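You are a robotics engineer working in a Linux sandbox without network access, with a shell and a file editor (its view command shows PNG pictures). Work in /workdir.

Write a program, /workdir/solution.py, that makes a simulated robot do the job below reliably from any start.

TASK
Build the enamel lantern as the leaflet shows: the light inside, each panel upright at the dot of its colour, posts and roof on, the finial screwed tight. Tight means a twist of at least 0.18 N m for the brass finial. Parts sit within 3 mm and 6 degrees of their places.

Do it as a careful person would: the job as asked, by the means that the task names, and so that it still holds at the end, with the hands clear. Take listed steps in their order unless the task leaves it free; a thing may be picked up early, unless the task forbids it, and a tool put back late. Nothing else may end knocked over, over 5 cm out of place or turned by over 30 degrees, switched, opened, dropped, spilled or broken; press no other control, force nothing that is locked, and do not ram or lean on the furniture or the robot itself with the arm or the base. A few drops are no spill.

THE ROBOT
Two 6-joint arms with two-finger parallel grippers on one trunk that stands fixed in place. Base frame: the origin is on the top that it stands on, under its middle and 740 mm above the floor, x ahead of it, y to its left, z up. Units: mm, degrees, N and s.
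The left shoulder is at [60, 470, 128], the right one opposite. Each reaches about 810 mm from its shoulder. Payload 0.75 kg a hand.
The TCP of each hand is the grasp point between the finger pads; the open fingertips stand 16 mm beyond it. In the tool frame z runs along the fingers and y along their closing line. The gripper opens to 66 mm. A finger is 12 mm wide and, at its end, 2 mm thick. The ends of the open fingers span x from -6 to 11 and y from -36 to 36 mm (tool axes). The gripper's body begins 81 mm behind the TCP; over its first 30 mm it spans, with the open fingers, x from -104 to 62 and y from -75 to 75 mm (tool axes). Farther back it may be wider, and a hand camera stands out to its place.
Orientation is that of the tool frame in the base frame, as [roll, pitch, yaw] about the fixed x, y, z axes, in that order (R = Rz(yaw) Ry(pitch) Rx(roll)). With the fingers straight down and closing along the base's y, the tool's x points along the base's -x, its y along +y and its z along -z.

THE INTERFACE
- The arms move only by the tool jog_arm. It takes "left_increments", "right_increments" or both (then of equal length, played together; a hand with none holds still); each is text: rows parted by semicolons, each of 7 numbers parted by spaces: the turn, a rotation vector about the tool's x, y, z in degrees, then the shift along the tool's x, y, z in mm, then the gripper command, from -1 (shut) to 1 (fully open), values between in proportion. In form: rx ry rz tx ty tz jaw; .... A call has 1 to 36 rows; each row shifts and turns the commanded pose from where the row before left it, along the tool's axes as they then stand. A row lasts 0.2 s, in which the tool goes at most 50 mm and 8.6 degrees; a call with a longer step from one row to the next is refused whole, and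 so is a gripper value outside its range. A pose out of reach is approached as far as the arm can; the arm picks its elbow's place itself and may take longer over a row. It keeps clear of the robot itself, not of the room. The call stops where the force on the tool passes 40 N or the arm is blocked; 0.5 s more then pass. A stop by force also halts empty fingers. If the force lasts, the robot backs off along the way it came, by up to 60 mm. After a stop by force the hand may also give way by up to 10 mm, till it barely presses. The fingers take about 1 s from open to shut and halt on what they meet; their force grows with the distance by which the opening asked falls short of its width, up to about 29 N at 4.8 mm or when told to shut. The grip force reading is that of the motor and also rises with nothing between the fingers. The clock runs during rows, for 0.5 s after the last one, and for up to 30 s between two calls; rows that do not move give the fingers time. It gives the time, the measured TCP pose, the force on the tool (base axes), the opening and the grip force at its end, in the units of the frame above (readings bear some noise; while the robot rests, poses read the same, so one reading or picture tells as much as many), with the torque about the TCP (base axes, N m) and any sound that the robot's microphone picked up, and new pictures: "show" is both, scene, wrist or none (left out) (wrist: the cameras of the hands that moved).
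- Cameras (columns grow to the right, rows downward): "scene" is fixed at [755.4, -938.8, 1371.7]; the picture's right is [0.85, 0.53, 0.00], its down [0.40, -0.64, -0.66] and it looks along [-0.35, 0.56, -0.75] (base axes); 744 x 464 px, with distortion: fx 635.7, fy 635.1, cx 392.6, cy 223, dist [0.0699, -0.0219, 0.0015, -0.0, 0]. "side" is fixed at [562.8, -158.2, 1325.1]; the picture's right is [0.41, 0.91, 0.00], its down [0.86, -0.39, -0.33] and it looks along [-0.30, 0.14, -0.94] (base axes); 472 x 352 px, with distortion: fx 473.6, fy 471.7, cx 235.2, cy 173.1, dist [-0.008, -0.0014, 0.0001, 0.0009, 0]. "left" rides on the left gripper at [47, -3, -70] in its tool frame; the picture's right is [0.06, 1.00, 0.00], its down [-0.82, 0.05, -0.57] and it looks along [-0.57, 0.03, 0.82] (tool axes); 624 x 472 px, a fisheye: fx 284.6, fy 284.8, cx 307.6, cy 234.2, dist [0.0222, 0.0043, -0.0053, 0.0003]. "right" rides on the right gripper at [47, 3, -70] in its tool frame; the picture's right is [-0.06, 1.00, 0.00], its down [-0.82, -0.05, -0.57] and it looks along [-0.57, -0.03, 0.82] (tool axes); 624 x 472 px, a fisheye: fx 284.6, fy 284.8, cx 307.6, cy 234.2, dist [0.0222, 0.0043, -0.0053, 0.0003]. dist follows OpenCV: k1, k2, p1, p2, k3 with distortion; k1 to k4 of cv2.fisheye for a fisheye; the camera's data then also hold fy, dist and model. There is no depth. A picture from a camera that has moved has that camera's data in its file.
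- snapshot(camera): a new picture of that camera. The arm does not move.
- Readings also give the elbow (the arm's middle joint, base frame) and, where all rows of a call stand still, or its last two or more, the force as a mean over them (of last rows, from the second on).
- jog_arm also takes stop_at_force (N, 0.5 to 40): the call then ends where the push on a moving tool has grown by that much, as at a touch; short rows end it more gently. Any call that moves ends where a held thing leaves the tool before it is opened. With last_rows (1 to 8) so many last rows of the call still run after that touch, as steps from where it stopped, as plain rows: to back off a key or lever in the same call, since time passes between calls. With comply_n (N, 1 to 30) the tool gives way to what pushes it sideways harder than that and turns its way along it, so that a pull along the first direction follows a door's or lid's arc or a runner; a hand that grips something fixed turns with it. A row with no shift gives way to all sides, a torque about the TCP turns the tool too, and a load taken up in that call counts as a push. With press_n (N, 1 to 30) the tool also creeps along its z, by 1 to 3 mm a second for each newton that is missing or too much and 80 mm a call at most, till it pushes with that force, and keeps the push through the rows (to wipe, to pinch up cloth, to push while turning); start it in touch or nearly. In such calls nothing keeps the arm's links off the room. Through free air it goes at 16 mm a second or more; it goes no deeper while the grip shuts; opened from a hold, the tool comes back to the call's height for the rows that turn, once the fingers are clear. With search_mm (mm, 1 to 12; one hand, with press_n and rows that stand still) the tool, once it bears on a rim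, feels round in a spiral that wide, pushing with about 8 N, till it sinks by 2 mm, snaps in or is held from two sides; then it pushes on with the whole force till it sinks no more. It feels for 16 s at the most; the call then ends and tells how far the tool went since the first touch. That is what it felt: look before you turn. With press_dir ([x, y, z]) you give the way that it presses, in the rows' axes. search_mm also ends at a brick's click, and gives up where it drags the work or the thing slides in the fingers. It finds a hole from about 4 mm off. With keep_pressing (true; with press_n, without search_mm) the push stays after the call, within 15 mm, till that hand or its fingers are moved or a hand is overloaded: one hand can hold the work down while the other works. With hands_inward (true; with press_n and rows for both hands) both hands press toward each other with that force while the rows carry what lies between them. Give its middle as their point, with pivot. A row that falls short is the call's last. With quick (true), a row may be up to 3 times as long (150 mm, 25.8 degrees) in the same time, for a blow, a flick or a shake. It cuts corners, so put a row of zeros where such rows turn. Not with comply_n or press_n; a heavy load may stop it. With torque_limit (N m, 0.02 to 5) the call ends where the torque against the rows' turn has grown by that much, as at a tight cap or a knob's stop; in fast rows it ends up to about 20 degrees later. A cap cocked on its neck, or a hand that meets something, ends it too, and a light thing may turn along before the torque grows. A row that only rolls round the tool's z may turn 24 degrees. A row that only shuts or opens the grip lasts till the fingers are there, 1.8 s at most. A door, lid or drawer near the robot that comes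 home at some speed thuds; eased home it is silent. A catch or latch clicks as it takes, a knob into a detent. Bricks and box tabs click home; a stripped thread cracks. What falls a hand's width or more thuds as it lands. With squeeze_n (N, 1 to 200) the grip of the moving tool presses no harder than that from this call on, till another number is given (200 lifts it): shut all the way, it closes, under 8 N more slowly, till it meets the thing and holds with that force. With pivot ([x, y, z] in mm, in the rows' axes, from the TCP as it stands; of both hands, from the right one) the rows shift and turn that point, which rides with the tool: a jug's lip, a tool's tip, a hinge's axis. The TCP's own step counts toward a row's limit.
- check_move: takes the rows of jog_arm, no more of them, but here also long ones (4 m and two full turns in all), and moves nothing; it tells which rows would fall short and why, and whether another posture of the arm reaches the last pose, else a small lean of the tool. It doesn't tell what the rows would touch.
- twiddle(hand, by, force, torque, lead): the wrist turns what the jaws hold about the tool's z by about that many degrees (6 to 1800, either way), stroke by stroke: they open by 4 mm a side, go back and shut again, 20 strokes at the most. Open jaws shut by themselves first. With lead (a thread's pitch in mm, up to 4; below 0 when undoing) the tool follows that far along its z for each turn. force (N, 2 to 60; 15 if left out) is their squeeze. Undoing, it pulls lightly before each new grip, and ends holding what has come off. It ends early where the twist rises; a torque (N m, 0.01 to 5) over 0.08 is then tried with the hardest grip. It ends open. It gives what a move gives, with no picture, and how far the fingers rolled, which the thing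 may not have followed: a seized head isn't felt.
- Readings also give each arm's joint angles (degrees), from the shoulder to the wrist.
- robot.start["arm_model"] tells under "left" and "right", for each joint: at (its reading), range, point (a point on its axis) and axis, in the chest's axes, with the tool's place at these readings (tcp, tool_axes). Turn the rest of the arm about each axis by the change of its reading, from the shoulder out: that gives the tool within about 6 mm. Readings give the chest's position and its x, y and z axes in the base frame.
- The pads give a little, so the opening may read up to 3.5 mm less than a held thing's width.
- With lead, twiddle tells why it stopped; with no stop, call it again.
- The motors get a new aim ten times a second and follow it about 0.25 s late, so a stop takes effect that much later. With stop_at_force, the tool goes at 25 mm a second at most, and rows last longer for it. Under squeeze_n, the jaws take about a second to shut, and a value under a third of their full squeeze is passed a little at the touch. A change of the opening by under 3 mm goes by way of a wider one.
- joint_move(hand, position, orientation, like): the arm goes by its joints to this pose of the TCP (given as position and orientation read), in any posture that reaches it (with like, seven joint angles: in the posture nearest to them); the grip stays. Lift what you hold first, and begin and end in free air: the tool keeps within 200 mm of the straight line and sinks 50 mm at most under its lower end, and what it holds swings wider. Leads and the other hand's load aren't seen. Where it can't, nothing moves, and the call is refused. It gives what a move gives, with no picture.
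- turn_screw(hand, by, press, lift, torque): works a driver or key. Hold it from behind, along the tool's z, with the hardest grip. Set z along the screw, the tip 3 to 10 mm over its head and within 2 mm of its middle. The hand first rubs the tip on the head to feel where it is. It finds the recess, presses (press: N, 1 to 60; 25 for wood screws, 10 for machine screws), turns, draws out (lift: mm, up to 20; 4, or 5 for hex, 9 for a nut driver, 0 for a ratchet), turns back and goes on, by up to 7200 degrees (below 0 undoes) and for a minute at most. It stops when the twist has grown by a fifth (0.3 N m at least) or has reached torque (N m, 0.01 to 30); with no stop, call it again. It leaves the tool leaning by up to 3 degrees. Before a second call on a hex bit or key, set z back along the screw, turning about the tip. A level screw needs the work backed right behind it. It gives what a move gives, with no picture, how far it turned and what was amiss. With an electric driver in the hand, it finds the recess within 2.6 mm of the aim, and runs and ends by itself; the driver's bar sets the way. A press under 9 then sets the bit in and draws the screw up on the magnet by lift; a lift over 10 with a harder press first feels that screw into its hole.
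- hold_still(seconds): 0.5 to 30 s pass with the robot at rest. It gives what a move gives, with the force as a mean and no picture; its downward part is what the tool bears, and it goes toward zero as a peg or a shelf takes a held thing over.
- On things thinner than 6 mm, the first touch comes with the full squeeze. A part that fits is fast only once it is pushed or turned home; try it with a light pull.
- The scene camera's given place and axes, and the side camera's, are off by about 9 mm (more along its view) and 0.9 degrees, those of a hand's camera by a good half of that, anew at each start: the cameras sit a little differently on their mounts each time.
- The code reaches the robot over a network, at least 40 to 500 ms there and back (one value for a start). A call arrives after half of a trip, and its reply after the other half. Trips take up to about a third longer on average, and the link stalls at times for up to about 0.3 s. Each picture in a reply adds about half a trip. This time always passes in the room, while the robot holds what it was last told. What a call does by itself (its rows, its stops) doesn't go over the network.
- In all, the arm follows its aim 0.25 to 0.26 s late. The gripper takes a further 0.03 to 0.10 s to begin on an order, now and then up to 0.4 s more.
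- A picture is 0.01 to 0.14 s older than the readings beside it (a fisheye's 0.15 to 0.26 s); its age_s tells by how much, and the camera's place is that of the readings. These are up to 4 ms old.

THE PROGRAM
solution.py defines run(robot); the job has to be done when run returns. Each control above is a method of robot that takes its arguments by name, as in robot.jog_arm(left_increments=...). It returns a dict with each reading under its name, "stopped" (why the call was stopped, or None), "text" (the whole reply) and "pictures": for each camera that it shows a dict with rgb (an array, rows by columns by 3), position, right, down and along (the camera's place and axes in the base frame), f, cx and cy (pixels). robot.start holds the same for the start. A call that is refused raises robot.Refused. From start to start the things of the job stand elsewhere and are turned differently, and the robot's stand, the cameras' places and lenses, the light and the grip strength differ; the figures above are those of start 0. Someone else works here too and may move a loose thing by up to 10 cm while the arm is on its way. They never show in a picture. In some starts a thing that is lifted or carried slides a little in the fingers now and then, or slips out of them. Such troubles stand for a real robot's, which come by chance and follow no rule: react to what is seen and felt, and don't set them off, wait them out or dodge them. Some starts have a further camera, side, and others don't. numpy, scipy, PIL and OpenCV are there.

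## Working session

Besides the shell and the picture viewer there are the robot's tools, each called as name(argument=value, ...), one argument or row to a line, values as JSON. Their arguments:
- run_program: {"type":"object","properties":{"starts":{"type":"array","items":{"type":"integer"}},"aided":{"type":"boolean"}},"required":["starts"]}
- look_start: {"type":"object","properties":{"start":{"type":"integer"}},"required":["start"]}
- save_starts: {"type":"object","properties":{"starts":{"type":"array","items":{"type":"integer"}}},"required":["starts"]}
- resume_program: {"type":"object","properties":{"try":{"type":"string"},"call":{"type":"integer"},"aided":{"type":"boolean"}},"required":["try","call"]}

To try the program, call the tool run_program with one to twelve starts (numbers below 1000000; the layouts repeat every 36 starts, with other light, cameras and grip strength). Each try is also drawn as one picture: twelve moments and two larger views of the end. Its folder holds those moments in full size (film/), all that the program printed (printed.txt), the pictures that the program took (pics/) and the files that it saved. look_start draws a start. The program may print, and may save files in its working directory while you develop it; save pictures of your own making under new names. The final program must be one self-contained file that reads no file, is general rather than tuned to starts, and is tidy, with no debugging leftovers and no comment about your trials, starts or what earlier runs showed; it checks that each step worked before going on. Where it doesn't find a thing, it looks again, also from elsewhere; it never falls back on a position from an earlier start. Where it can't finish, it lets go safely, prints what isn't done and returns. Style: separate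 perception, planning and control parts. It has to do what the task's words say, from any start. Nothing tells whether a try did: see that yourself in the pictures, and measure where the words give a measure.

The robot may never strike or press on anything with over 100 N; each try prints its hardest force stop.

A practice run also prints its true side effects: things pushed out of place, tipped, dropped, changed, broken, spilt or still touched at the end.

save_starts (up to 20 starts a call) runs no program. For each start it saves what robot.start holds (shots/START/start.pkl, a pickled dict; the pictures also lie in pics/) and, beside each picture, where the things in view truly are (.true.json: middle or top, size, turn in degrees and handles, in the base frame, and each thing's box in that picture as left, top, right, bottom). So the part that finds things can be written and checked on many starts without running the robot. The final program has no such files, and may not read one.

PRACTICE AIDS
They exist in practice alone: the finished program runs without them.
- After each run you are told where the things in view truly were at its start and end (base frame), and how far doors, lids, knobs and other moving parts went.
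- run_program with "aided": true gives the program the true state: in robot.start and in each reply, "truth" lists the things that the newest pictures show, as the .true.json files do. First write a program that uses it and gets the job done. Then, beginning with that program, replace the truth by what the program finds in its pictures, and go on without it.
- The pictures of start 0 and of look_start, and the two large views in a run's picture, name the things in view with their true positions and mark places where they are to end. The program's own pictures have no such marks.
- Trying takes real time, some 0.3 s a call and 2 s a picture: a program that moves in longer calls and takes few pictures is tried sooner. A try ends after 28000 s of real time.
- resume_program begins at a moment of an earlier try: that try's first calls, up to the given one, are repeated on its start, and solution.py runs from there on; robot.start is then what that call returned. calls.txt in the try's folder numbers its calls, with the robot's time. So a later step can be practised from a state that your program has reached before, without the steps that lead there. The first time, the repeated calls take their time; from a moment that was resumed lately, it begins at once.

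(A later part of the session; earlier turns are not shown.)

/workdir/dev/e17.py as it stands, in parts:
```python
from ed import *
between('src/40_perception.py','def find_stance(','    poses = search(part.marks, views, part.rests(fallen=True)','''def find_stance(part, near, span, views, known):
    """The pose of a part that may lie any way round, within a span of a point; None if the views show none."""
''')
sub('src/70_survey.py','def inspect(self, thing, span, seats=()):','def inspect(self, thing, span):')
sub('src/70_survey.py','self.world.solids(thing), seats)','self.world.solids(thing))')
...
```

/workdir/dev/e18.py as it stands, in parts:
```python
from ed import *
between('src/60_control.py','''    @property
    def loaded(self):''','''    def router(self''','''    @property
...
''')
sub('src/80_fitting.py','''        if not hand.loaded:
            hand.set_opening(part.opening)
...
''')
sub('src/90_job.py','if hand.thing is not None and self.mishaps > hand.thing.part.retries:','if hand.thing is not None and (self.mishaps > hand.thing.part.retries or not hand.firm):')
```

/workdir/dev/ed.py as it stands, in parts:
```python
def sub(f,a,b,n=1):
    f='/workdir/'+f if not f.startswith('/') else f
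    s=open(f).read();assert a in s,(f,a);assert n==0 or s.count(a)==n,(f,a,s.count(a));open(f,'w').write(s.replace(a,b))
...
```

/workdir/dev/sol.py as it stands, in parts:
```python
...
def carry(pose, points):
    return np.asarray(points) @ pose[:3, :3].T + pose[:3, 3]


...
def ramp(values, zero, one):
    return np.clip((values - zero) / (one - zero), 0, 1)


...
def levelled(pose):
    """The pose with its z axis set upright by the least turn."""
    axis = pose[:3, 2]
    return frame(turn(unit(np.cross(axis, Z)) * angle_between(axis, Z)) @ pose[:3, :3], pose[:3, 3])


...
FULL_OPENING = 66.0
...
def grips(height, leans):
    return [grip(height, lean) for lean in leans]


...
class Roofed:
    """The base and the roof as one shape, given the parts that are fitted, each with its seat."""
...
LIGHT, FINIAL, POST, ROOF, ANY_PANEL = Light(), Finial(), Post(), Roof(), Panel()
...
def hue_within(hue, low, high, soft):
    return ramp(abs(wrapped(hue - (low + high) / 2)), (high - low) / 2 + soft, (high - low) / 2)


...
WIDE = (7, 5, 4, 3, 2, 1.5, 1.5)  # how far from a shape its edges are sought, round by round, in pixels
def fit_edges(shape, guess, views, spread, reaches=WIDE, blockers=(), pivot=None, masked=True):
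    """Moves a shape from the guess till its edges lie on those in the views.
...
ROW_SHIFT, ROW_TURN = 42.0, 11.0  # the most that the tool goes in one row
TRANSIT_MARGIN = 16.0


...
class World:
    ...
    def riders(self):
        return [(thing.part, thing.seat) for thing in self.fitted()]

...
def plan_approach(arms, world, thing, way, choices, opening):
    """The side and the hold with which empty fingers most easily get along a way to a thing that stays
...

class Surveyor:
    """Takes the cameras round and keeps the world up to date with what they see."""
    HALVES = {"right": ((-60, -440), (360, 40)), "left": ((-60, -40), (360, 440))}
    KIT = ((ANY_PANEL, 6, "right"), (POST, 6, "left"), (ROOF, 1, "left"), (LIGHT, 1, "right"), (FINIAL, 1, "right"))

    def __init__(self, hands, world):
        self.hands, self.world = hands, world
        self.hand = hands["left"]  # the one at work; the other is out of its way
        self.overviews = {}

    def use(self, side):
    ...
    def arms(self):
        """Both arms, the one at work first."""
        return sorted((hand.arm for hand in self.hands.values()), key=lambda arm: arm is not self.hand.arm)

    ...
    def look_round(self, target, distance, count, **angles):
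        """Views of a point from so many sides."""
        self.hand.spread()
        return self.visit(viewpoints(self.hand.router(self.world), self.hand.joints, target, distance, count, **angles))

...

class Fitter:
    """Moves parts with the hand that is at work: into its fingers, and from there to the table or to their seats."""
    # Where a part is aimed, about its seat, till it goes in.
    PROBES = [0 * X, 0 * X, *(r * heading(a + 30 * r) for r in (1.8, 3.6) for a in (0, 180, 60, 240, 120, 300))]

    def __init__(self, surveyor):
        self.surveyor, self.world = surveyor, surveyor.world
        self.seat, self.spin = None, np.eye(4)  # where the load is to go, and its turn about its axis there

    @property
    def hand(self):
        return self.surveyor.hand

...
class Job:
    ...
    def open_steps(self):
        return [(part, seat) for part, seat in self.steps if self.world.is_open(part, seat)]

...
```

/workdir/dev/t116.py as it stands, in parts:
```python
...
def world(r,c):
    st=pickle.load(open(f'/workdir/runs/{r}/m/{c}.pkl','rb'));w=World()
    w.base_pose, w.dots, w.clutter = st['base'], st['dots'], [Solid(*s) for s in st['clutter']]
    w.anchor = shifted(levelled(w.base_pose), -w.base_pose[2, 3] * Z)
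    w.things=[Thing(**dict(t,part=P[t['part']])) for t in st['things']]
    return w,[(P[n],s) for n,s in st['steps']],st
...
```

```bash
cd /workdir/dev && for n in 747 2012 2089 2119 2509 2591; do sed -n ${n}p sol.py; done; grep -n -A1 '^# ---' sol.py | grep -v -- '^--$' | grep -v '# ----'; sed -n 30,160p ../src/10_geometry.py; sed -n 110,200p ../src/50_planning.py
```

```text
    "pale": lambda h, s, v: ramp(s, 0.5, 0.38) * ramp(v, 0.5, 0.68) * (1 - hue_within(h, 100, 180, 20) * ramp(s, 0.1, 0.2)),
        return min(self.hands, key=lambda side: norm(self.hands[side].arm.shoulder - point) + 60 * (side != self.hand.side))
            yield from self.look_round(carry(self.world.base_pose, 85 * Z), 250, 3, leans=(-35, -20), rolls=(-10, 0, 10))
            fit = fit_edges(Roofed(world.riders()), levelled(world.base_pose), [view], [0.4, 0.4, 1, 3, 3, 2], (9, *WIDE))
            side, hold = plan_approach(self.surveyor.arms(), self.world, finial, way, [(0, FINIAL.grips[0])], FULL_OPENING)
        return [f"fitting a {part.name}" for part, _ in self.open_steps()] + ["tightening the finial"] * (not self.twist)
29-# Geometry
31-
160-# Model of the robot
162-
284-# Models of the kit
286-
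725-# Perception
727-
1303-# Planning
1305-
1720-# Control
1722-
2429-# The job
2431-
# ----------------------------------------------------------------------------------------------

X, Y, Z = np.eye(3)


def turn(vector):
    """The rotation matrix of a rotation vector."""
    return cv2.Rodrigues(np.radians(np.asarray(vector, float)))[0]


def frame(rotation=np.eye(3), position=(0, 0, 0)):
    pose = np.eye(4)
    pose[:3, :3], pose[:3, 3] = rotation, position
    return pose


def motion(six):
    return frame(turn(six[:3]), six[3:])


def motions(sixes):
    poses = np.tile(np.eye(4), (len(sixes), 1, 1))
    poses[:, :3, :3], poses[:, :3, 3] = Rotation.from_rotvec(sixes[:, :3], degrees=True).as_matrix(), sixes[:, 3:]
    return poses


def twist(pose):
    return np.r_[Rotation.from_matrix(pose[:3, :3]).as_rotvec(degrees=True), pose[:3, 3]]


def spun(angle, axis=Z):
    return frame(turn(angle * axis))


def shifted(pose, offset):
    return frame(pose[:3, :3], pose[:3, 3] + offset)


def carry(pose, points):
    return np.asarray(points) @ pose[:3, :3].T + pose[:3, 3]


def carry_each(poses, points):
    return points @ poses[:, :3, :3].transpose(0, 2, 1) + poses[:, None, :3, 3]


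def ramp(values, zero, one):
    return np.clip((values - zero) / (one - zero), 0, 1)


def unit(vectors):
    return vectors / (norm(vectors, axis=-1, keepdims=True) + 1e-12)


def heading(angle):
    """Level unit vectors at these angles from the x axis."""
    angle = np.radians(angle)
    return np.stack([np.cos(angle), np.sin(angle), np.zeros_like(angle)], -1)


def bearing(vector):
    return np.degrees(np.arctan2(vector[1], vector[0]))


def angle_between(a, b):
    return np.degrees(np.arctan2(norm(np.cross(a, b)), np.dot(a, b)))


def wrapped(angle, period=360):
    return (angle + period / 2) % period - period / 2


def levelled(pose):
    """The pose with its z axis set upright by the least turn."""
    axis = pose[:3, 2]
    return frame(turn(unit(np.cross(axis, Z)) * angle_between(axis, Z)) @ pose[:3, :3], pose[:3, 3])


class Solid(namedtuple("Solid", "pose half rounding")):
    """A box about its pose whose upright edges are rounded, so that it can also be a cylinder."""

    @classmethod
    def box(cls, low, high):
        low, high = np.array(low, float), np.array(high, float)
        return cls(frame(position=(low + high) / 2), (high - low) / 2, 0)

    @classmethod
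    def cylinder(cls, radius, bottom, top, at=(0, 0)):
        half = np.array([radius, radius, (top - bottom) / 2])
        return cls(frame(position=(at[0], at[1], (top + bottom) / 2)), half, radius)

    def moved(self, pose):
        return Solid(pose @ self.pose, self.half, self.rounding)

    def local(self, points):
        return (points - self.pose[:3, 3]) @ self.pose[:3, :3]

    def distance(self, points):
        """How far the points lie outside; negative inside."""
        over = abs(self.local(points)) - self.half
        x, y, z = over[..., 0] + self.rounding, over[..., 1] + self.rounding, over[..., 2]
        side = (np.hypot(np.maximum(x, 0), np.maximum(y, 0)) + np.minimum(np.maximum(x, y), 0)
                - self.rounding)
        return np.hypot(np.maximum(side, 0), np.maximum(z, 0)) + np.minimum(np.maximum(side, z), 0)

    def hides(self, eye, points, margin=1.0):
        """Which points lie behind the solid, seen from the eye."""
        start = self.local(eye)
        rays = self.local(points) - start + 1e-9
        half = self.half + margin
        low, high = (-half - start) / rays, (half - start) / rays
        enter = np.maximum(np.minimum(low, high).max(1), 0)
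        leave = np.minimum(np.maximum(low, high).min(1), 1 - 3 / norm(rays, axis=1))
        hidden = enter < leave
        if self.rounding:
            nearest = np.clip(-(rays[:, :2] @ start[:2]) / (rays[:, :2] ** 2).sum(1), enter, leave)
            hidden &= norm(start[:2] + nearest[:, None] * rays[:, :2], axis=1) < half[0]
        return hidden

    def outline(self):
        """Points whose convex hull is the solid."""
        if self.rounding:
            ring = self.rounding * heading(np.arange(0, 360, 30))
            points = np.vstack([ring + self.half[2] * Z, ring - self.half[2] * Z])
        else:
            points = np.array(list(itertools.product((-1, 1), repeat=3))) * self.half
        return carry(self.pose, points)


            return None
        nodes = [up[k] for k in rises] + [down[k] for k in falls] + self.waypoints(up[0], down[0], margin)
        size, first = len(nodes), len(rises)
        places = np.array([self.arm.drawn_pose(joints)[:3, 3] for joints in nodes])
        cost = 3 + np.hypot(norm(places[:, None] - places, axis=2) / ROW_SHIFT,
                            norm(np.array(nodes)[:, None] - nodes, axis=2) / ROW_TURN / 2)
        enter, leave = np.full(size, np.inf), np.full(size, np.inf)
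        enter[:first], leave[first:first + len(falls)] = 0.3 * np.array(rises), 0.3 * np.array(falls)
        tested = set()
        while len(tested) < 400:
            totals, steps = enter, []
            for _ in range(3):
                options = totals[:, None] + np.where(np.eye(size), 0, cost)
                steps.append(options.argmin(0))
                totals = options.min(0)
            if np.isinf((totals + leave).min()):
                break
            way = [int((totals + leave).argmin())]
            for step in reversed(steps):
                way.insert(0, int(step[way[0]]))
            hops = [(a, b) for a, b in zip(way, way[1:]) if a != b]
            for a, b in set(hops) - tested:
                tested.add((a, b))
                if not self.is_free(nodes[a], nodes[b], margin):
                    cost[a, b] = np.inf
            if all(np.isfinite(cost[hop]) for hop in hops):
                legs = [up[:rises[way[0]] + 1], *([nodes[a], nodes[b]] for a, b in hops),
                        down[falls[way[-1] - first]::-1]]
                return [leg for leg in legs if len(leg) > 1]
        return None

    def waypoints(self, start, goal, margin):
        points = []
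        for part, up, angle in itertools.product((0.3, 0.7), (0, 70, 150), (None, 0, 90, 180, 270)):
            offset = up * Z + (0 if angle is None else 100 * heading(angle))
            joints = self.arm.joints(shifted(self.arm.pose(start + part * (goal - start)), offset))
            if joints is not None and self.clearance(joints) > margin + 4:
                points.append(joints)
        return points


def look_pose(arm, target, rotation, distance, aside):
    """The tool's pose that shows the target a little above the picture's middle and so many degrees aside."""
    ray = rotation @ arm.mount[:3, :3] @ turn(12 * X) @ turn(aside * Y) @ Z
    return frame(rotation, target - distance * ray - rotation @ arm.mount[:3, 3])


def look_options(router, target, distance, leans=(-15, 5, 25), rolls=(-20, 0, 20), asides=(0,)):
    """Readings at which the camera sees the target from that far."""
    options = []
    for yaw, lean, roll, aside in itertools.product(range(-180, 180, 30), leans, rolls, asides):
        joints = router.arm.joints(look_pose(router.arm, target, tool_rotation(yaw, lean, roll), distance, aside), 4)
        if joints is not None and abs(joints[5]) < 125 and router.clearance(joints) > TRANSIT_MARGIN + 4:
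            options.append(joints)
    return options


def spread_out(options, features, count):
    """So many options whose features lie far apart, the first option among them."""
    features = np.array(features)
    chosen = [0]
    while len(chosen) < min(count, len(options)):
        chosen.append(int(norm(features[:, None] - features[chosen], axis=2).min(1).argmax()))
    return [options[k] for k in chosen]


def viewpoints(router, start, target, distance, count, **angles):
    """Up to so many readings that show the target from different sides, one of them near the start."""
    options = sorted(look_options(router, target, distance, **angles), key=lambda joints: abs(joints - start).max())
    eyes = [(router.arm.pose(joints) @ router.arm.mount)[:3, 3] for joints in options]
    return spread_out(options, eyes, count) if options else []


def tour(start, postures):
    """The postures in the order that takes the least turning."""
    return min(itertools.permutations(postures),
               key=lambda order: abs(np.diff([start, *order], axis=0)).max(1).sum())


RUN_UP, HOVER = 30.0, 4.0  # how far above a part or its seat the hand takes aim, and checks its aim


@dataclass(eq=False)
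class Thing:
    """One of the kit's parts and what is known of it."""
    part: Part
    pose: np.ndarray
    seat: np.ndarray = None  # its pose in the base's frame, once it is fitted
    home: np.ndarray = None  # where it was taken from the table
    lost: bool = False  # whether it has to be sought before its pose can be trusted
```

```bash
cd /workdir/dev && cat > e19.py <<'EOF'
from ed import *
bar='# '+'-'*94+'\n'
sub('src/40_perception.py','''    "pale": lambda h, s, v: ramp(s, 0.5, 0.38) * ramp(v, 0.5, 0.68) * (1 - hue_within(h, 100, 180, 20) * ramp(s, 0.1, 0.2)),
''','''    "pale": lambda h, s, v: (ramp(s, 0.5, 0.38) * ramp(v, 0.5, 0.68)
                             * (1 - hue_within(h, 100, 180, 20) * ramp(s, 0.1, 0.2))),
''')
sub('src/70_survey.py','''        return min(self.hands, key=lambda side: norm(self.hands[side].arm.shoulder - point) + 60 * (side != self.hand.side))
''','''        """The side whose arm is nearer to the point, with a bias for the one at work."""
        return min(self.arms(), key=lambda arm: norm(arm.shoulder - point) + 60 * (arm is not self.hand.arm)).side
''')
sub('src/70_survey.py','''            yield from self.look_round(carry(self.world.base_pose, 85 * Z), 250, 3, leans=(-35, -20), rolls=(-10, 0, 10))
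''','''            middle = carry(self.world.base_pose, 85 * Z)
            yield from self.look_round(middle, 250, 3, leans=(-35, -20), rolls=(-10, 0, 10))
''')
sub('src/70_survey.py','''            fit = fit_edges(Roofed(world.riders()), levelled(world.base_pose), [view], [0.4, 0.4, 1, 3, 3, 2], (9, *WIDE))
''','''            lantern = Roofed(world.riders())
            fit = fit_edges(lantern, levelled(world.base_pose), [view], [0.4, 0.4, 1, 3, 3, 2], (9, *WIDE))
''')
sub('src/90_job.py','''            side, hold = plan_approach(self.surveyor.arms(), self.world, finial, way, [(0, FINIAL.grips[0])], FULL_OPENING)
''','''            choices = [(0, grip) for grip in FINIAL.grips]
            side, hold = plan_approach(self.surveyor.arms(), self.world, finial, way, choices, FULL_OPENING)
''')
sub('src/90_job.py','''        return [f"fitting a {part.name}" for part, _ in self.open_steps()] + ["tightening the finial"] * (not self.twist)
''','''        undone = [f"fitting a {part.name}" for part, _ in self.open_steps()]
        return undone + ["tightening the finial"] * (not self.twist)
''')
sub('src/60_control.py','# Control\n','# Control: moving an arm\n')
sub('src/70_survey.py','\n\nclass Surveyor:','\n\n'+bar+'# Control: looking round\n'+bar+'\nclass Surveyor:')
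sub('src/80_fitting.py','\n\nclass Fitter:','\n\n'+bar+'# Control: handling the parts\n'+bar+'\nclass Fitter:')
sub('src/50_planning.py','''RUN_UP, HOVER = 30.0, 4.0  # how far above a part or its seat the hand takes aim, and checks its aim


''','')
sub('src/50_planning.py','''TRANSIT_MARGIN = 16.0
''','''TRANSIT_MARGIN = 16.0  # the room that is kept round the arm on its way
RUN_UP, HOVER = 30.0, 4.0  # how far above a part or its seat the hand takes aim, and checks its aim
''')
EOF
python3 e19.py; cd .. && python3 build.py dev && cp -r src dev/src_6 && awk 'length>120{print FILENAME": "FNR": "length}' dev/sol.py; grep -n -B3 -A4 '^# Control: ' dev/sol.py | cut -c1-80 | head -40
```

```text
2616 lines
1716-            return arm.side, hold
1717-    raise Trouble(f"the fingers do not get at the {thing}")
1718-# -------------------------------------------------------------------------
1719:# Control: moving an arm
1720-# -------------------------------------------------------------------------
1721-
1722-# How far each joint trails its command because of friction.
1723-PLAY = np.array([0.4, 0.8, 0.45, 0.25, 0.3, 0.4])
--
1896-
1897-
1898-# -------------------------------------------------------------------------
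1899:# Control: looking round
1900-# -------------------------------------------------------------------------
1901-
1902-class Surveyor:
1903-    """Takes the cameras round and keeps the world up to date with what the
--
2135-
2136-
2137-# -------------------------------------------------------------------------
2138:# Control: handling the parts
2139-# -------------------------------------------------------------------------
2140-
2141-class Fitter:
2142-    """Moves parts with the hand that is at work: into its fingers, and fro
```

run_program(
  starts=[168,169,170,171,172,173,174,175,176,177,178,179],
)

```text
start 168: the program ran to its end; ended at 1318 s after 347 calls; force stops 0; side effects: none; picture: runs/047_start168/film.png
truly, at the start (base frame, mm): lantern base middle [260.0, 26.0, 94.0], turned 81.0 degrees; blue crane panel middle [207.0, -273.0, 67.0], turned 92.0 degrees; teal pine panel middle [128.0, -186.0, 67.0], turned 92.0 degrees; yellow blossom panel middle [57.0, -279.0, 67.0], turned 92.0 degrees; blue crane panel middle [53.0, -189.0, 67.0], turned 92.0 degrees; teal pine panel middle [203.0, -183.0, 67.0], turned 92.0 degrees; yellow blossom panel middle [132.0, -276.0, 67.0], turned 92.0 degrees; red lantern post middle [95.0, 195.0, 63.0], turned 90.0 degrees; red lantern post middle [95.0, 255.0, 63.0], turned 90.0 degrees; red lantern post middle [95.0, 315.0, 63.0], turned 90.0 degrees; red lantern post middle [40.0, 195.0, 63.0], turned 90.0 degrees; red lantern post middle [40.0, 255.0, 63.0], turned 90.0 degrees; red lantern post middle [40.0, 315.0, 63.0], turned 90.0 degrees; cream ring light middle [270.0, -326.0, 26.0], turned -135.0 degrees; green lantern roof middle [220.0, 255.0, 34.0], turned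 90.0 degrees; brass finial middle [331.0, -126.0, 20.0], turned 22.0 degrees
truly, at the end (base frame, mm): lantern base middle [175.0, 40.0, 94.0], turned 77.0 degrees; blue crane panel middle [159.0, 95.0, 75.0], turned -163.0 degrees; teal pine panel middle [119.0, 52.0, 75.0], turned -103.0 degrees; yellow blossom panel middle [137.0, -2.0, 75.0], turned 137.0 degrees; blue crane panel middle [192.0, -15.0, 75.0], turned 17.0 degrees; teal pine panel middle [231.0, 28.0, 75.0], turned 77.0 degrees; yellow blossom panel middle [214.0, 82.0, 75.0], turned 137.0 degrees; red lantern post middle [224.0, -5.0, 82.0], turned 98.0 degrees; red lantern post middle [112.0, 21.0, 83.0], turned -163.0 degrees; red lantern post middle [127.0, 85.0, 83.0], turned 150.0 degrees; red lantern post middle [161.0, -24.0, 83.0], turned -92.0 degrees; red lantern post middle [239.0, 60.0, 83.0], turned -148.0 degrees; red lantern post middle [190.0, 105.0, 83.0], turned -57.0 degrees; cream ring light middle [175.0, 41.0, 37.0], turned 127.0 degrees; green lantern roof middle [176.0, 39.0, 151.0], turned 77.0 degrees; brass finial middle [175.0, 40.0, 194.0], turned -39.0 degrees
The lantern is built; its finial took a twist of 0.30 N m.

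start 169: the program ran to its end; ended at 1415 s after 351 calls; force stops 0; side effects: none; picture: runs/047_start169/film.png
truly, at the start (base frame, mm): lantern base middle [155.0, 5.0, 94.0], turned 90.0 degrees; blue crane panel middle [200.0, -280.0, 67.0], turned 90.0 degrees; teal pine panel middle [125.0, -190.0, 67.0], turned 90.0 degrees; yellow blossom panel middle [50.0, -280.0, 67.0], turned 90.0 degrees; blue crane panel middle [50.0, -190.0, 67.0], turned 90.0 degrees; teal pine panel middle [200.0, -190.0, 67.0], turned 90.0 degrees; yellow blossom panel middle [125.0, -280.0, 67.0], turned 90.0 degrees; red lantern post middle [95.0, 195.0, 63.0], turned 90.0 degrees; red lantern post middle [95.0, 255.0, 63.0], turned 90.0 degrees; red lantern post middle [95.0, 315.0, 63.0], turned 90.0 degrees; red lantern post middle [40.0, 195.0, 63.0], turned 90.0 degrees; red lantern post middle [40.0, 255.0, 63.0], turned 90.0 degrees; red lantern post middle [40.0, 315.0, 63.0], turned 90.0 degrees; cream ring light middle [328.0, -293.0, 24.0], turned 90.0 degrees; green lantern roof middle [245.0, 259.0, 34.0], turned 144.0 degrees; brass finial middle [285.0, -105.0, 20.0], turned 35.0 degrees
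truly, at the end (base frame, mm): lantern base middle [224.0, 4.0, 94.0], turned 89.0 degrees; blue crane panel middle [195.0, 53.0, 75.0], turned -151.0 degrees; teal pine panel middle [166.0, 6.0, 75.0], turned -91.0 degrees; yellow blossom panel middle [195.0, -45.0, 75.0], turned -31.0 degrees; blue crane panel middle [251.0, -46.0, 75.0], turned 29.0 degrees; teal pine panel middle [280.0, 3.0, 75.0], turned 89.0 degrees; yellow blossom panel middle [252.0, 53.0, 75.0], turned 149.0 degrees; red lantern post middle [223.0, -62.0, 82.0], turned 59.0 degrees; red lantern post middle [166.0, -28.0, 83.0], turned 15.0 degrees; red lantern post middle [167.0, 38.0, 82.0], turned 164.0 degrees; red lantern post middle [280.0, -29.0, 83.0], turned 149.0 degrees; red lantern post middle [281.0, 36.0, 82.0], turned -152.0 degrees; red lantern post middle [225.0, 70.0, 82.0], turned -61.0 degrees; green lantern roof middle [223.0, 4.0, 151.0], turned -91.0 degrees; brass finial middle [224.0, 4.0, 194.0], turned 118.0 degrees; post peg board middle [160.0, 255.0, 13.0], turned 90.0 degrees
The lantern is built; its finial took a twist of 0.34 N m.

start 170: the program ran to its end; ended at 1474 s after 357 calls; force stops 0; side effects: none; picture: runs/047_start170/film.png
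truly, at the start (base frame, mm): lantern base middle [173.0, -2.0, 94.0], turned 91.0 degrees; blue crane panel middle [203.0, -271.0, 67.0], turned 91.0 degrees; teal pine panel middle [126.0, -182.0, 67.0], turned 91.0 degrees; yellow blossom panel middle [53.0, -274.0, 67.0], turned 91.0 degrees; blue crane panel middle [51.0, -184.0, 67.0], turned 91.0 degrees; teal pine panel middle [201.0, -181.0, 67.0], turned 91.0 degrees; yellow blossom panel middle [128.0, -272.0, 67.0], turned 91.0 degrees; red lantern post middle [95.0, 195.0, 63.0], turned 90.0 degrees; red lantern post middle [95.0, 255.0, 63.0], turned 90.0 degrees; red lantern post middle [95.0, 315.0, 63.0], turned 90.0 degrees; red lantern post middle [40.0, 195.0, 63.0], turned 90.0 degrees; red lantern post middle [40.0, 255.0, 63.0], turned 90.0 degrees; red lantern post middle [40.0, 315.0, 63.0], turned 90.0 degrees; cream ring light middle [297.0, -259.0, 29.0], turned 124.0 degrees; green lantern roof middle [244.0, 261.0, 34.0], turned -13.0 degrees; brass finial middle [337.0, -106.0, 13.0], turned -45.0 degrees
truly, at the end (base frame, mm): lantern base middle [173.0, -2.0, 94.0], turned 91.0 degrees; blue crane panel middle [143.0, 46.0, 75.0], turned -149.0 degrees; teal pine panel middle [116.0, -4.0, 75.0], turned 91.0 degrees; yellow blossom panel middle [146.0, -52.0, 75.0], turned -29.0 degrees; blue crane panel middle [201.0, -52.0, 75.0], turned 30.0 degrees; teal pine panel middle [230.0, -1.0, 75.0], turned 91.0 degrees; yellow blossom panel middle [201.0, 47.0, 75.0], turned 151.0 degrees; red lantern post middle [174.0, -68.0, 82.0], turned 63.0 degrees; red lantern post middle [116.0, -37.0, 83.0], turned -177.0 degrees; red lantern post middle [115.0, 30.0, 83.0], turned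 -178.0 degrees; red lantern post middle [230.0, -35.0, 82.0], turned 152.0 degrees; red lantern post middle [229.0, 32.0, 82.0], turned -137.0 degrees; red lantern post middle [172.0, 63.0, 83.0], turned -138.0 degrees; green lantern roof middle [173.0, -3.0, 151.0], turned 92.0 degrees; brass finial middle [173.0, -2.0, 194.0], turned -11.0 degrees; post peg board middle [160.0, 255.0, 13.0], turned 90.0 degrees
The lantern is built; its finial took a twist of 0.30 N m.

start 171: the program ran to its end; ended at 1423 s after 379 calls; force stops 0; side effects: none; picture: runs/047_start171/film.png
truly, at the start (base frame, mm): lantern base middle [168.0, -11.0, 94.0], turned 91.0 degrees; blue crane panel middle [204.0, -280.0, 67.0], turned 89.0 degrees; teal pine panel middle [130.0, -189.0, 67.0], turned 89.0 degrees; yellow blossom panel middle [54.0, -277.0, 67.0], turned 89.0 degrees; blue crane panel middle [55.0, -187.0, 67.0], turned 89.0 degrees; teal pine panel middle [205.0, -190.0, 67.0], turned 89.0 degrees; yellow blossom panel middle [129.0, -279.0, 67.0], turned 89.0 degrees; red lantern post middle [95.0, 195.0, 63.0], turned 90.0 degrees; red lantern post middle [95.0, 255.0, 63.0], turned 90.0 degrees; red lantern post middle [95.0, 315.0, 63.0], turned 90.0 degrees; red lantern post middle [40.0, 195.0, 63.0], turned 90.0 degrees; red lantern post middle [40.0, 255.0, 63.0], turned 90.0 degrees; red lantern post middle [40.0, 315.0, 63.0], turned 90.0 degrees; cream ring light middle [303.0, -304.0, 29.0], turned -142.0 degrees; green lantern roof middle [257.0, 245.0, 34.0], turned 121.0 degrees; brass finial middle [314.0, -101.0, 20.0], turned 9.0 degrees
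truly, at the end (base frame, mm): lantern base middle [168.0, -11.0, 94.0], turned 91.0 degrees; blue crane panel middle [139.0, 38.0, 75.0], turned -149.0 degrees; teal pine panel middle [111.0, -11.0, 75.0], turned 91.0 degrees; yellow blossom panel middle [139.0, -60.0, 75.0], turned -29.0 degrees; blue crane panel middle [196.0, -60.0, 75.0], turned 31.0 degrees; teal pine panel middle [225.0, -10.0, 75.0], turned 90.0 degrees; yellow blossom panel middle [196.0, 40.0, 75.0], turned 151.0 degrees; red lantern post middle [225.0, -44.0, 83.0], turned -30.0 degrees; red lantern post middle [111.0, -44.0, 83.0], turned -135.0 degrees; red lantern post middle [110.0, 22.0, 83.0], turned -179.0 degrees; red lantern post middle [168.0, -77.0, 83.0], turned -120.0 degrees; red lantern post middle [225.0, 23.0, 82.0], turned -135.0 degrees; red lantern post middle [168.0, 55.0, 83.0], turned -45.0 degrees; cream ring light middle [168.0, -10.0, 37.0], turned 127.0 degrees; green lantern roof middle [168.0, -11.0, 151.0], turned -150.0 degrees; brass finial middle [168.0, -11.0, 194.0], turned 26.0 degrees
The lantern is built; its finial took a twist of 0.29 N m.

start 172: the program ran to its end; ended at 1233 s after 332 calls; force stops 0; side effects: none; picture: runs/047_start172/film.png
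truly, at the start (base frame, mm): lantern base middle [180.0, -25.0, 94.0], turned 86.0 degrees; blue crane panel middle [200.0, -280.0, 67.0], turned 90.0 degrees; teal pine panel middle [125.0, -190.0, 67.0], turned 90.0 degrees; yellow blossom panel middle [50.0, -280.0, 67.0], turned 90.0 degrees; blue crane panel middle [50.0, -190.0, 67.0], turned 90.0 degrees; teal pine panel middle [200.0, -190.0, 67.0], turned 90.0 degrees; yellow blossom panel middle [125.0, -280.0, 67.0], turned 90.0 degrees; red lantern post middle [95.0, 195.0, 63.0], turned 90.0 degrees; red lantern post middle [95.0, 255.0, 63.0], turned 90.0 degrees; red lantern post middle [95.0, 315.0, 63.0], turned 90.0 degrees; red lantern post middle [40.0, 195.0, 63.0], turned 90.0 degrees; red lantern post middle [40.0, 255.0, 63.0], turned 90.0 degrees; red lantern post middle [40.0, 315.0, 63.0], turned 90.0 degrees; cream ring light middle [265.0, -357.0, 19.0], turned 168.0 degrees; green lantern roof middle [239.0, 251.0, 34.0], turned 81.0 degrees; brass finial middle [337.0, -192.0, 20.0], turned 16.0 degrees
truly, at the end (base frame, mm): lantern base middle [180.0, -25.0, 94.0], turned 86.0 degrees; blue crane panel middle [205.0, -76.0, 75.0], turned -153.0 degrees; teal pine panel middle [123.0, -22.0, 75.0], turned 86.0 degrees; yellow blossom panel middle [212.0, 22.0, 75.0], turned -34.0 degrees; blue crane panel middle [154.0, 26.0, 75.0], turned -154.0 degrees; teal pine panel middle [237.0, -29.0, 75.0], turned 86.0 degrees; yellow blossom panel middle [148.0, -72.0, 75.0], turned 146.0 degrees; red lantern post middle [235.0, -61.0, 82.0], turned 131.0 degrees; red lantern post middle [121.0, -54.0, 83.0], turned -169.0 degrees; red lantern post middle [125.0, 12.0, 83.0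], turned 175.0 degrees; red lantern post middle [175.0, -91.0, 83.0], turned -126.0 degrees; red lantern post middle [239.0, 5.0, 82.0], turned -137.0 degrees; red lantern post middle [184.0, 42.0, 83.0], turned -50.0 degrees; cream ring light middle [179.0, -24.0, 37.0], turned 58.0 degrees; green lantern roof middle [179.0, -25.0, 151.0], turned -155.0 degrees; brass finial middle [180.0, -25.0, 194.0], turned 7.0 degrees
The lantern is built; its finial took a twist of 0.30 N m.

start 173: the program ran to its end; ended at 1499 s after 373 calls; force stops 0; side effects: none; picture: runs/047_start173/film.png
truly, at the start (base frame, mm): lantern base middle [234.0, -4.0, 94.0], turned 24.0 degrees; blue crane panel middle [208.0, -270.0, 67.0], turned 91.0 degrees; teal pine panel middle [132.0, -182.0, 67.0], turned 91.0 degrees; yellow blossom panel middle [58.0, -273.0, 67.0], turned 91.0 degrees; blue crane panel middle [57.0, -183.0, 67.0], turned 91.0 degrees; teal pine panel middle [207.0, -180.0, 67.0], turned 91.0 degrees; yellow blossom panel middle [133.0, -272.0, 67.0], turned 91.0 degrees; red lantern post middle [95.0, 195.0, 63.0], turned 90.0 degrees; red lantern post middle [95.0, 255.0, 63.0], turned 90.0 degrees; red lantern post middle [95.0, 315.0, 63.0], turned 90.0 degrees; red lantern post middle [40.0, 195.0, 63.0], turned 90.0 degrees; red lantern post middle [40.0, 255.0, 63.0], turned 90.0 degrees; red lantern post middle [40.0, 315.0, 63.0], turned 90.0 degrees; cream ring light middle [308.0, -301.0, 29.0], turned 12.0 degrees; green lantern roof middle [242.0, 249.0, 34.0], turned -147.0 degrees; brass finial middle [347.0, -186.0, 14.0], turned 99.0 degrees
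truly, at the end (base frame, mm): lantern base middle [234.0, -4.0, 94.0], turned 24.0 degrees; blue crane panel middle [267.0, 43.0, 75.0], turned 144.0 degrees; teal pine panel middle [256.0, -56.0, 75.0], turned -156.0 degrees; yellow blossom panel middle [177.0, 2.0, 75.0], turned 83.0 degrees; blue crane panel middle [200.0, -50.0, 75.0], turned -36.0 degrees; teal pine panel middle [212.0, 48.0, 75.0], turned -156.0 degrees; yellow blossom panel middle [291.0, -9.0, 75.0], turned 84.0 degrees; red lantern post middle [287.0, -43.0, 82.0], turned -23.0 degrees; red lantern post middle [173.0, -29.0, 82.0], turned -156.0 degrees; red lantern post middle [181.0, 36.0, 82.0], turned 174.0 degrees; red lantern post middle [227.0, -69.0, 83.0], turned -128.0 degrees; red lantern post middle [295.0, 23.0, 83.0], turned -141.0 degrees; red lantern post middle [241.0, 62.0, 83.0], turned -52.0 degrees; cream ring light middle [233.0, -3.0, 37.0], turned -25.0 degrees; green lantern roof middle [233.0, -5.0, 151.0], turned -37.0 degrees; brass finial middle [234.0, -4.0, 194.0], turned -166.0 degrees
The lantern is built; its finial took a twist of 0.32 N m.

start 174: the program ran to its end; ended at 1568 s after 410 calls; force stops 0; side effects: none; picture: runs/047_start174/film.png
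truly, at the start (base frame, mm): lantern base middle [246.0, 19.0, 94.0], turned -84.0 degrees; blue crane panel middle [200.0, -280.0, 67.0], turned 90.0 degrees; teal pine panel middle [125.0, -190.0, 67.0], turned 90.0 degrees; yellow blossom panel middle [50.0, -280.0, 67.0], turned 90.0 degrees; blue crane panel middle [50.0, -190.0, 67.0], turned 90.0 degrees; teal pine panel middle [200.0, -190.0, 67.0], turned 90.0 degrees; yellow blossom panel middle [125.0, -280.0, 67.0], turned 90.0 degrees; red lantern post middle [95.0, 195.0, 63.0], turned 90.0 degrees; red lantern post middle [95.0, 255.0, 63.0], turned 90.0 degrees; red lantern post middle [95.0, 315.0, 63.0], turned 90.0 degrees; red lantern post middle [40.0, 195.0, 63.0], turned 90.0 degrees; red lantern post middle [40.0, 255.0, 63.0], turned 90.0 degrees; red lantern post middle [40.0, 315.0, 63.0], turned 90.0 degrees; cream ring light middle [273.0, -280.0, 29.0], turned 90.0 degrees; green lantern roof middle [220.0, 255.0, 34.0], turned 90.0 degrees; brass finial middle [297.0, -124.0, 20.0], turned -106.0 degrees
truly, at the end (base frame, mm): lantern base middle [246.0, 21.0, 94.0], turned -85.0 degrees; blue crane panel middle [212.0, 67.0, 75.0], turned -145.0 degrees; teal pine panel middle [189.0, 16.0, 75.0], turned -85.0 degrees; yellow blossom panel middle [221.0, -31.0, 75.0], turned -25.0 degrees; blue crane panel middle [278.0, -26.0, 75.0], turned 35.0 degrees; teal pine panel middle [303.0, 26.0, 75.0], turned 94.0 degrees; yellow blossom panel middle [270.0, 72.0, 75.0], turned 155.0 degrees; red lantern post middle [305.0, -7.0, 83.0], turned -26.0 degrees; red lantern post middle [191.0, -17.0, 83.0], turned -145.0 degrees; red lantern post middle [186.0, 49.0, 83.0], turned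 -174.0 degrees; red lantern post middle [251.0, -45.0, 83.0], turned -115.0 degrees; red lantern post middle [300.0, 59.0, 83.0], turned -130.0 degrees; red lantern post middle [240.0, 87.0, 83.0], turned -41.0 degrees; cream ring light middle [246.0, 22.0, 37.0], turned -49.0 degrees; green lantern roof middle [245.0, 21.0, 151.0], turned -26.0 degrees; brass finial middle [246.0, 21.0, 194.0], turned 130.0 degrees
The lantern is built; its finial took a twist of 0.28 N m.

start 175: the program ran to its end; ended at 1414 s after 360 calls; force stops 0; side effects: none; picture: runs/047_start175/film.png
truly, at the start (base frame, mm): lantern base middle [163.0, -27.0, 94.0], turned 93.0 degrees; blue crane panel middle [200.0, -280.0, 67.0], turned 90.0 degrees; teal pine panel middle [125.0, -190.0, 67.0], turned 90.0 degrees; yellow blossom panel middle [50.0, -280.0, 67.0], turned 90.0 degrees; blue crane panel middle [50.0, -190.0, 67.0], turned 90.0 degrees; teal pine panel middle [200.0, -190.0, 67.0], turned 90.0 degrees; yellow blossom panel middle [125.0, -280.0, 67.0], turned 90.0 degrees; red lantern post middle [95.0, 195.0, 63.0], turned 90.0 degrees; red lantern post middle [95.0, 255.0, 63.0], turned 90.0 degrees; red lantern post middle [95.0, 315.0, 63.0], turned 90.0 degrees; red lantern post middle [40.0, 195.0, 63.0], turned 90.0 degrees; red lantern post middle [40.0, 255.0, 63.0], turned 90.0 degrees; red lantern post middle [40.0, 315.0, 63.0], turned 90.0 degrees; cream ring light middle [313.0, -344.0, 24.0], turned -42.0 degrees; green lantern roof middle [246.0, 235.0, 34.0], turned 150.0 degrees; brass finial middle [303.0, -187.0, 30.0], turned -87.0 degrees
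truly, at the end (base frame, mm): lantern base middle [162.0, -27.0, 94.0], turned 93.0 degrees; blue crane panel middle [132.0, 21.0, 75.0], turned -147.0 degrees; teal pine panel middle [106.0, -30.0, 75.0], turned 93.0 degrees; yellow blossom panel middle [135.0, -78.0, 75.0], turned -27.0 degrees; blue crane panel middle [194.0, -75.0, 75.0], turned 33.0 degrees; teal pine panel middle [220.0, -24.0, 75.0], turned 93.0 degrees; yellow blossom panel middle [189.0, 23.0, 75.0], turned 152.0 degrees; red lantern post middle [221.0, -57.0, 82.0], turned -26.0 degrees; red lantern post middle [107.0, -63.0, 83.0], turned -11.0 degrees; red lantern post middle [103.0, 3.0, 82.0], turned 169.0 degrees; red lantern post middle [166.0, -93.0, 83.0], turned -117.0 degrees; red lantern post middle [218.0, 9.0, 83.0], turned -132.0 degrees; red lantern post middle [159.0, 39.0, 83.0], turned -132.0 degrees; green lantern roof middle [163.0, -28.0, 151.0], turned -88.0 degrees; brass finial middle [162.0, -27.0, 194.0], turned -84.0 degrees; post peg board middle [160.0, 255.0, 13.0], turned 90.0 degrees
The lantern is built; its finial took a twist of 0.32 N m.

start 176: the program ran to its end; ended at 1508 s after 360 calls; force stops 0; side effects: none; picture: runs/047_start176/film.png
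truly, at the start (base frame, mm): lantern base middle [222.0, -18.0, 94.0], turned 7.0 degrees; blue crane panel middle [200.0, -280.0, 67.0], turned 90.0 degrees; teal pine panel middle [125.0, -190.0, 67.0], turned 90.0 degrees; yellow blossom panel middle [50.0, -280.0, 67.0], turned 90.0 degrees; blue crane panel middle [50.0, -190.0, 67.0], turned 90.0 degrees; teal pine panel middle [200.0, -190.0, 67.0], turned 90.0 degrees; yellow blossom panel middle [125.0, -280.0, 67.0], turned 90.0 degrees; red lantern post middle [95.0, 195.0, 63.0], turned 90.0 degrees; red lantern post middle [95.0, 255.0, 63.0], turned 90.0 degrees; red lantern post middle [95.0, 315.0, 63.0], turned 90.0 degrees; red lantern post middle [40.0, 195.0, 63.0], turned 90.0 degrees; red lantern post middle [40.0, 255.0, 63.0], turned 90.0 degrees; red lantern post middle [40.0, 315.0, 63.0], turned 90.0 degrees; cream ring light middle [338.0, -329.0, 19.0], turned -98.0 degrees; green lantern roof middle [233.0, 267.0, 34.0], turned 178.0 degrees; brass finial middle [283.0, -119.0, 13.0], turned 175.0 degrees
truly, at the end (base frame, mm): lantern base middle [222.0, -18.0, 94.0], turned 6.0 degrees; blue crane panel middle [268.0, 17.0, 75.0], turned 126.0 degrees; teal pine panel middle [229.0, -75.0, 75.0], turned -174.0 degrees; yellow blossom panel middle [275.0, -40.0, 75.0], turned -114.0 degrees; blue crane panel middle [176.0, -52.0, 75.0], turned -54.0 degrees; teal pine panel middle [217.0, 39.0, 75.0], turned -174.0 degrees; yellow blossom panel middle [170.0, 4.0, 75.0], turned -113.0 degrees; red lantern post middle [288.0, -11.0, 83.0], turned 8.0 degrees; red lantern post middle [196.0, -79.0, 83.0], turned 37.0 degrees; red lantern post middle [157.0, -25.0, 82.0],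 turned -158.0 degrees; red lantern post middle [261.0, -71.0, 83.0], turned 158.0 degrees; red lantern post middle [249.0, 43.0, 83.0], turned -98.0 degrees; red lantern post middle [183.0, 35.0, 83.0], turned -98.0 degrees; cream ring light middle [222.0, -18.0, 37.0], turned -126.0 degrees; green lantern roof middle [223.0, -18.0, 151.0], turned 7.0 degrees; brass finial middle [222.0, -18.0, 194.0], turned -7.0 degrees
The lantern is built; its finial took a twist of 0.27 N m.

start 177: the program ran to its end; ended at 1418 s after 357 calls; force stops 0; side effects: none; picture: runs/047_start177/film.png
truly, at the start (base frame, mm): lantern base middle [180.0, -12.0, 94.0], turned 83.0 degrees; blue crane panel middle [200.0, -280.0, 67.0], turned 90.0 degrees; teal pine panel middle [125.0, -190.0, 67.0], turned 90.0 degrees; yellow blossom panel middle [50.0, -280.0, 67.0], turned 90.0 degrees; blue crane panel middle [50.0, -190.0, 67.0], turned 90.0 degrees; teal pine panel middle [200.0, -190.0, 67.0], turned 90.0 degrees; yellow blossom panel middle [125.0, -280.0, 67.0], turned 90.0 degrees; red lantern post middle [95.0, 195.0, 63.0], turned 90.0 degrees; red lantern post middle [95.0, 255.0, 63.0], turned 90.0 degrees; red lantern post middle [95.0, 315.0, 63.0], turned 90.0 degrees; red lantern post middle [40.0, 195.0, 63.0], turned 90.0 degrees; red lantern post middle [40.0, 255.0, 63.0], turned 90.0 degrees; red lantern post middle [40.0, 315.0, 63.0], turned 90.0 degrees; cream ring light middle [333.0, -339.0, 19.0], turned 153.0 degrees; green lantern roof middle [256.0, 254.0, 34.0], turned 49.0 degrees; brass finial middle [346.0, -183.0, 20.0], turned 175.0 degrees
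truly, at the end (base frame, mm): lantern base middle [180.0, -11.0, 94.0], turned 82.0 degrees; blue crane panel middle [157.0, 41.0, 75.0], turned -158.0 degrees; teal pine panel middle [123.0, -5.0, 75.0], turned 82.0 degrees; yellow blossom panel middle [145.0, -57.0, 75.0], turned -38.0 degrees; blue crane panel middle [201.0, -65.0, 75.0], turned -158.0 degrees; teal pine panel middle [237.0, -18.0, 75.0], turned 82.0 degrees; yellow blossom panel middle [214.0, 34.0, 75.0], turned 143.0 degrees; red lantern post middle [171.0, -77.0, 83.0], turned 67.0 degrees; red lantern post middle [119.0, -36.0, 83.0], turned -23.0 degrees; red lantern post middle [127.0, 29.0, 83.0], turned 157.0 degrees; red lantern post middle [232.0, -52.0, 83.0], turned 142.0 degrees; red lantern post middle [240.0, 14.0, 82.0], turned -112.0 degrees; red lantern post middle [188.0, 54.0, 83.0], turned -52.0 degrees; green lantern roof middle [179.0, -12.0, 151.0], turned 142.0 degrees; brass finial middle [180.0, -11.0, 194.0], turned -176.0 degrees; post peg board middle [160.0, 255.0, 13.0], turned 90.0 degrees
Trying again: the right arm stopped in row 11 (right hand): the held thing left the tool; the commanded pose is now the measured one.
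The lantern is built; its finial took a twist of 0.30 N m.

start 178: the program ran to its end; ended at 1315 s after 333 calls; force stops 0; side effects: none; picture: runs/047_start178/film.png
truly, at the start (base frame, mm): lantern base middle [174.0, 5.0, 94.0], turned 95.0 degrees; blue crane panel middle [202.0, -269.0, 67.0], turned 88.0 degrees; teal pine panel middle [130.0, -176.0, 67.0], turned 88.0 degrees; yellow blossom panel middle [52.0, -264.0, 67.0], turned 88.0 degrees; blue crane panel middle [55.0, -174.0, 67.0], turned 88.0 degrees; teal pine panel middle [205.0, -179.0, 67.0], turned 88.0 degrees; yellow blossom panel middle [127.0, -266.0, 67.0], turned 88.0 degrees; red lantern post middle [95.0, 195.0, 63.0], turned 90.0 degrees; red lantern post middle [95.0, 255.0, 63.0], turned 90.0 degrees; red lantern post middle [95.0, 315.0, 63.0], turned 90.0 degrees; red lantern post middle [40.0, 195.0, 63.0], turned 90.0 degrees; red lantern post middle [40.0, 255.0, 63.0], turned 90.0 degrees; red lantern post middle [40.0, 315.0, 63.0], turned 90.0 degrees; cream ring light middle [325.0, -277.0, 24.0], turned 11.0 degrees; green lantern roof middle [233.0, 227.0, 34.0], turned -168.0 degrees; brass finial middle [337.0, -91.0, 20.0], turned -69.0 degrees
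truly, at the end (base frame, mm): lantern base middle [174.0, 5.0, 94.0], turned 95.0 degrees; blue crane panel middle [141.0, 51.0, 75.0], turned -144.0 degrees; teal pine panel middle [117.0, 1.0, 75.0], turned 95.0 degrees; yellow blossom panel middle [151.0, -47.0, 75.0], turned -25.0 degrees; blue crane panel middle [207.0, -42.0, 75.0], turned 35.0 degrees; teal pine panel middle [231.0, 11.0, 75.0], turned 95.0 degrees; yellow blossom panel middle [199.0, 57.0, 75.0], turned 154.0 degrees; red lantern post middle [180.0, -61.0, 83.0], turned 64.0 degrees; red lantern post middle [120.0, -33.0, 82.0], turned -130.0 degrees; red lantern post middle [115.0, 33.0, 82.0], turned 170.0 degrees; red lantern post middle [234.0, -23.0, 82.0], turned 154.0 degrees; red lantern post middle [228.0, 43.0, 83.0], turned -131.0 degrees; red lantern post middle [169.0, 71.0, 83.0], turned -131.0 degrees; cream ring light middle [175.0, 6.0, 37.0], turned -106.0 degrees; green lantern roof middle [175.0, 6.0, 151.0], turned -25.0 degrees; brass finial middle [174.0, 5.0, 194.0], turned -59.0 degrees
The lantern is built; its finial took a twist of 0.33 N m.

start 179: the program ran to its end; ended at 1328 s after 351 calls; force stops 0; side effects: none; picture: runs/047_start179/film.png
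truly, at the start (base frame, mm): lantern base middle [167.0, -32.0, 94.0], turned 91.0 degrees; blue crane panel middle [200.0, -280.0, 67.0], turned 90.0 degrees; teal pine panel middle [125.0, -190.0, 67.0], turned 90.0 degrees; yellow blossom panel middle [50.0, -280.0, 67.0], turned 90.0 degrees; blue crane panel middle [50.0, -190.0, 67.0], turned 90.0 degrees; teal pine panel middle [200.0, -190.0, 67.0], turned 90.0 degrees; yellow blossom panel middle [125.0, -280.0, 67.0], turned 90.0 degrees; red lantern post middle [95.0, 195.0, 63.0], turned 90.0 degrees; red lantern post middle [95.0, 255.0, 63.0], turned 90.0 degrees; red lantern post middle [95.0, 315.0, 63.0], turned 90.0 degrees; red lantern post middle [40.0, 195.0, 63.0], turned 90.0 degrees; red lantern post middle [40.0, 255.0, 63.0], turned 90.0 degrees; red lantern post middle [40.0, 315.0, 63.0], turned 90.0 degrees; cream ring light middle [247.0, -345.0, 23.0], turned -11.0 degrees; green lantern roof middle [213.0, 290.0, 34.0], turned 179.0 degrees; brass finial middle [328.0, -120.0, 13.0], turned 142.0 degrees
truly, at the end (base frame, mm): lantern base middle [167.0, -31.0, 94.0], turned 91.0 degrees; blue crane panel middle [138.0, 17.0, 75.0], turned -149.0 degrees; teal pine panel middle [110.0, -32.0, 75.0], turned 91.0 degrees; yellow blossom panel middle [140.0, -82.0, 75.0], turned -29.0 degrees; blue crane panel middle [196.0, -80.0, 75.0], turned 31.0 degrees; teal pine panel middle [225.0, -31.0, 75.0], turned 91.0 degrees; yellow blossom panel middle [195.0, 18.0, 75.0], turned 151.0 degrees; red lantern post middle [225.0, -63.0, 82.0], turned -29.0 degrees; red lantern post middle [111.0, -66.0, 82.0], turned 1.0 degrees; red lantern post middle [110.0, 0.0, 82.0], turned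 166.0 degrees; red lantern post middle [169.0, -98.0, 83.0], turned -119.0 degrees; red lantern post middle [224.0, 3.0, 83.0], turned -134.0 degrees; red lantern post middle [166.0, 34.0, 83.0], turned -59.0 degrees; green lantern roof middle [168.0, -32.0, 151.0], turned -89.0 degrees; brass finial middle [167.0, -31.0, 194.0], turned 155.0 degrees; post peg board middle [160.0, 255.0, 13.0], turned 90.0 degrees
The lantern is built; its finial took a twist of 0.35 N m.
```

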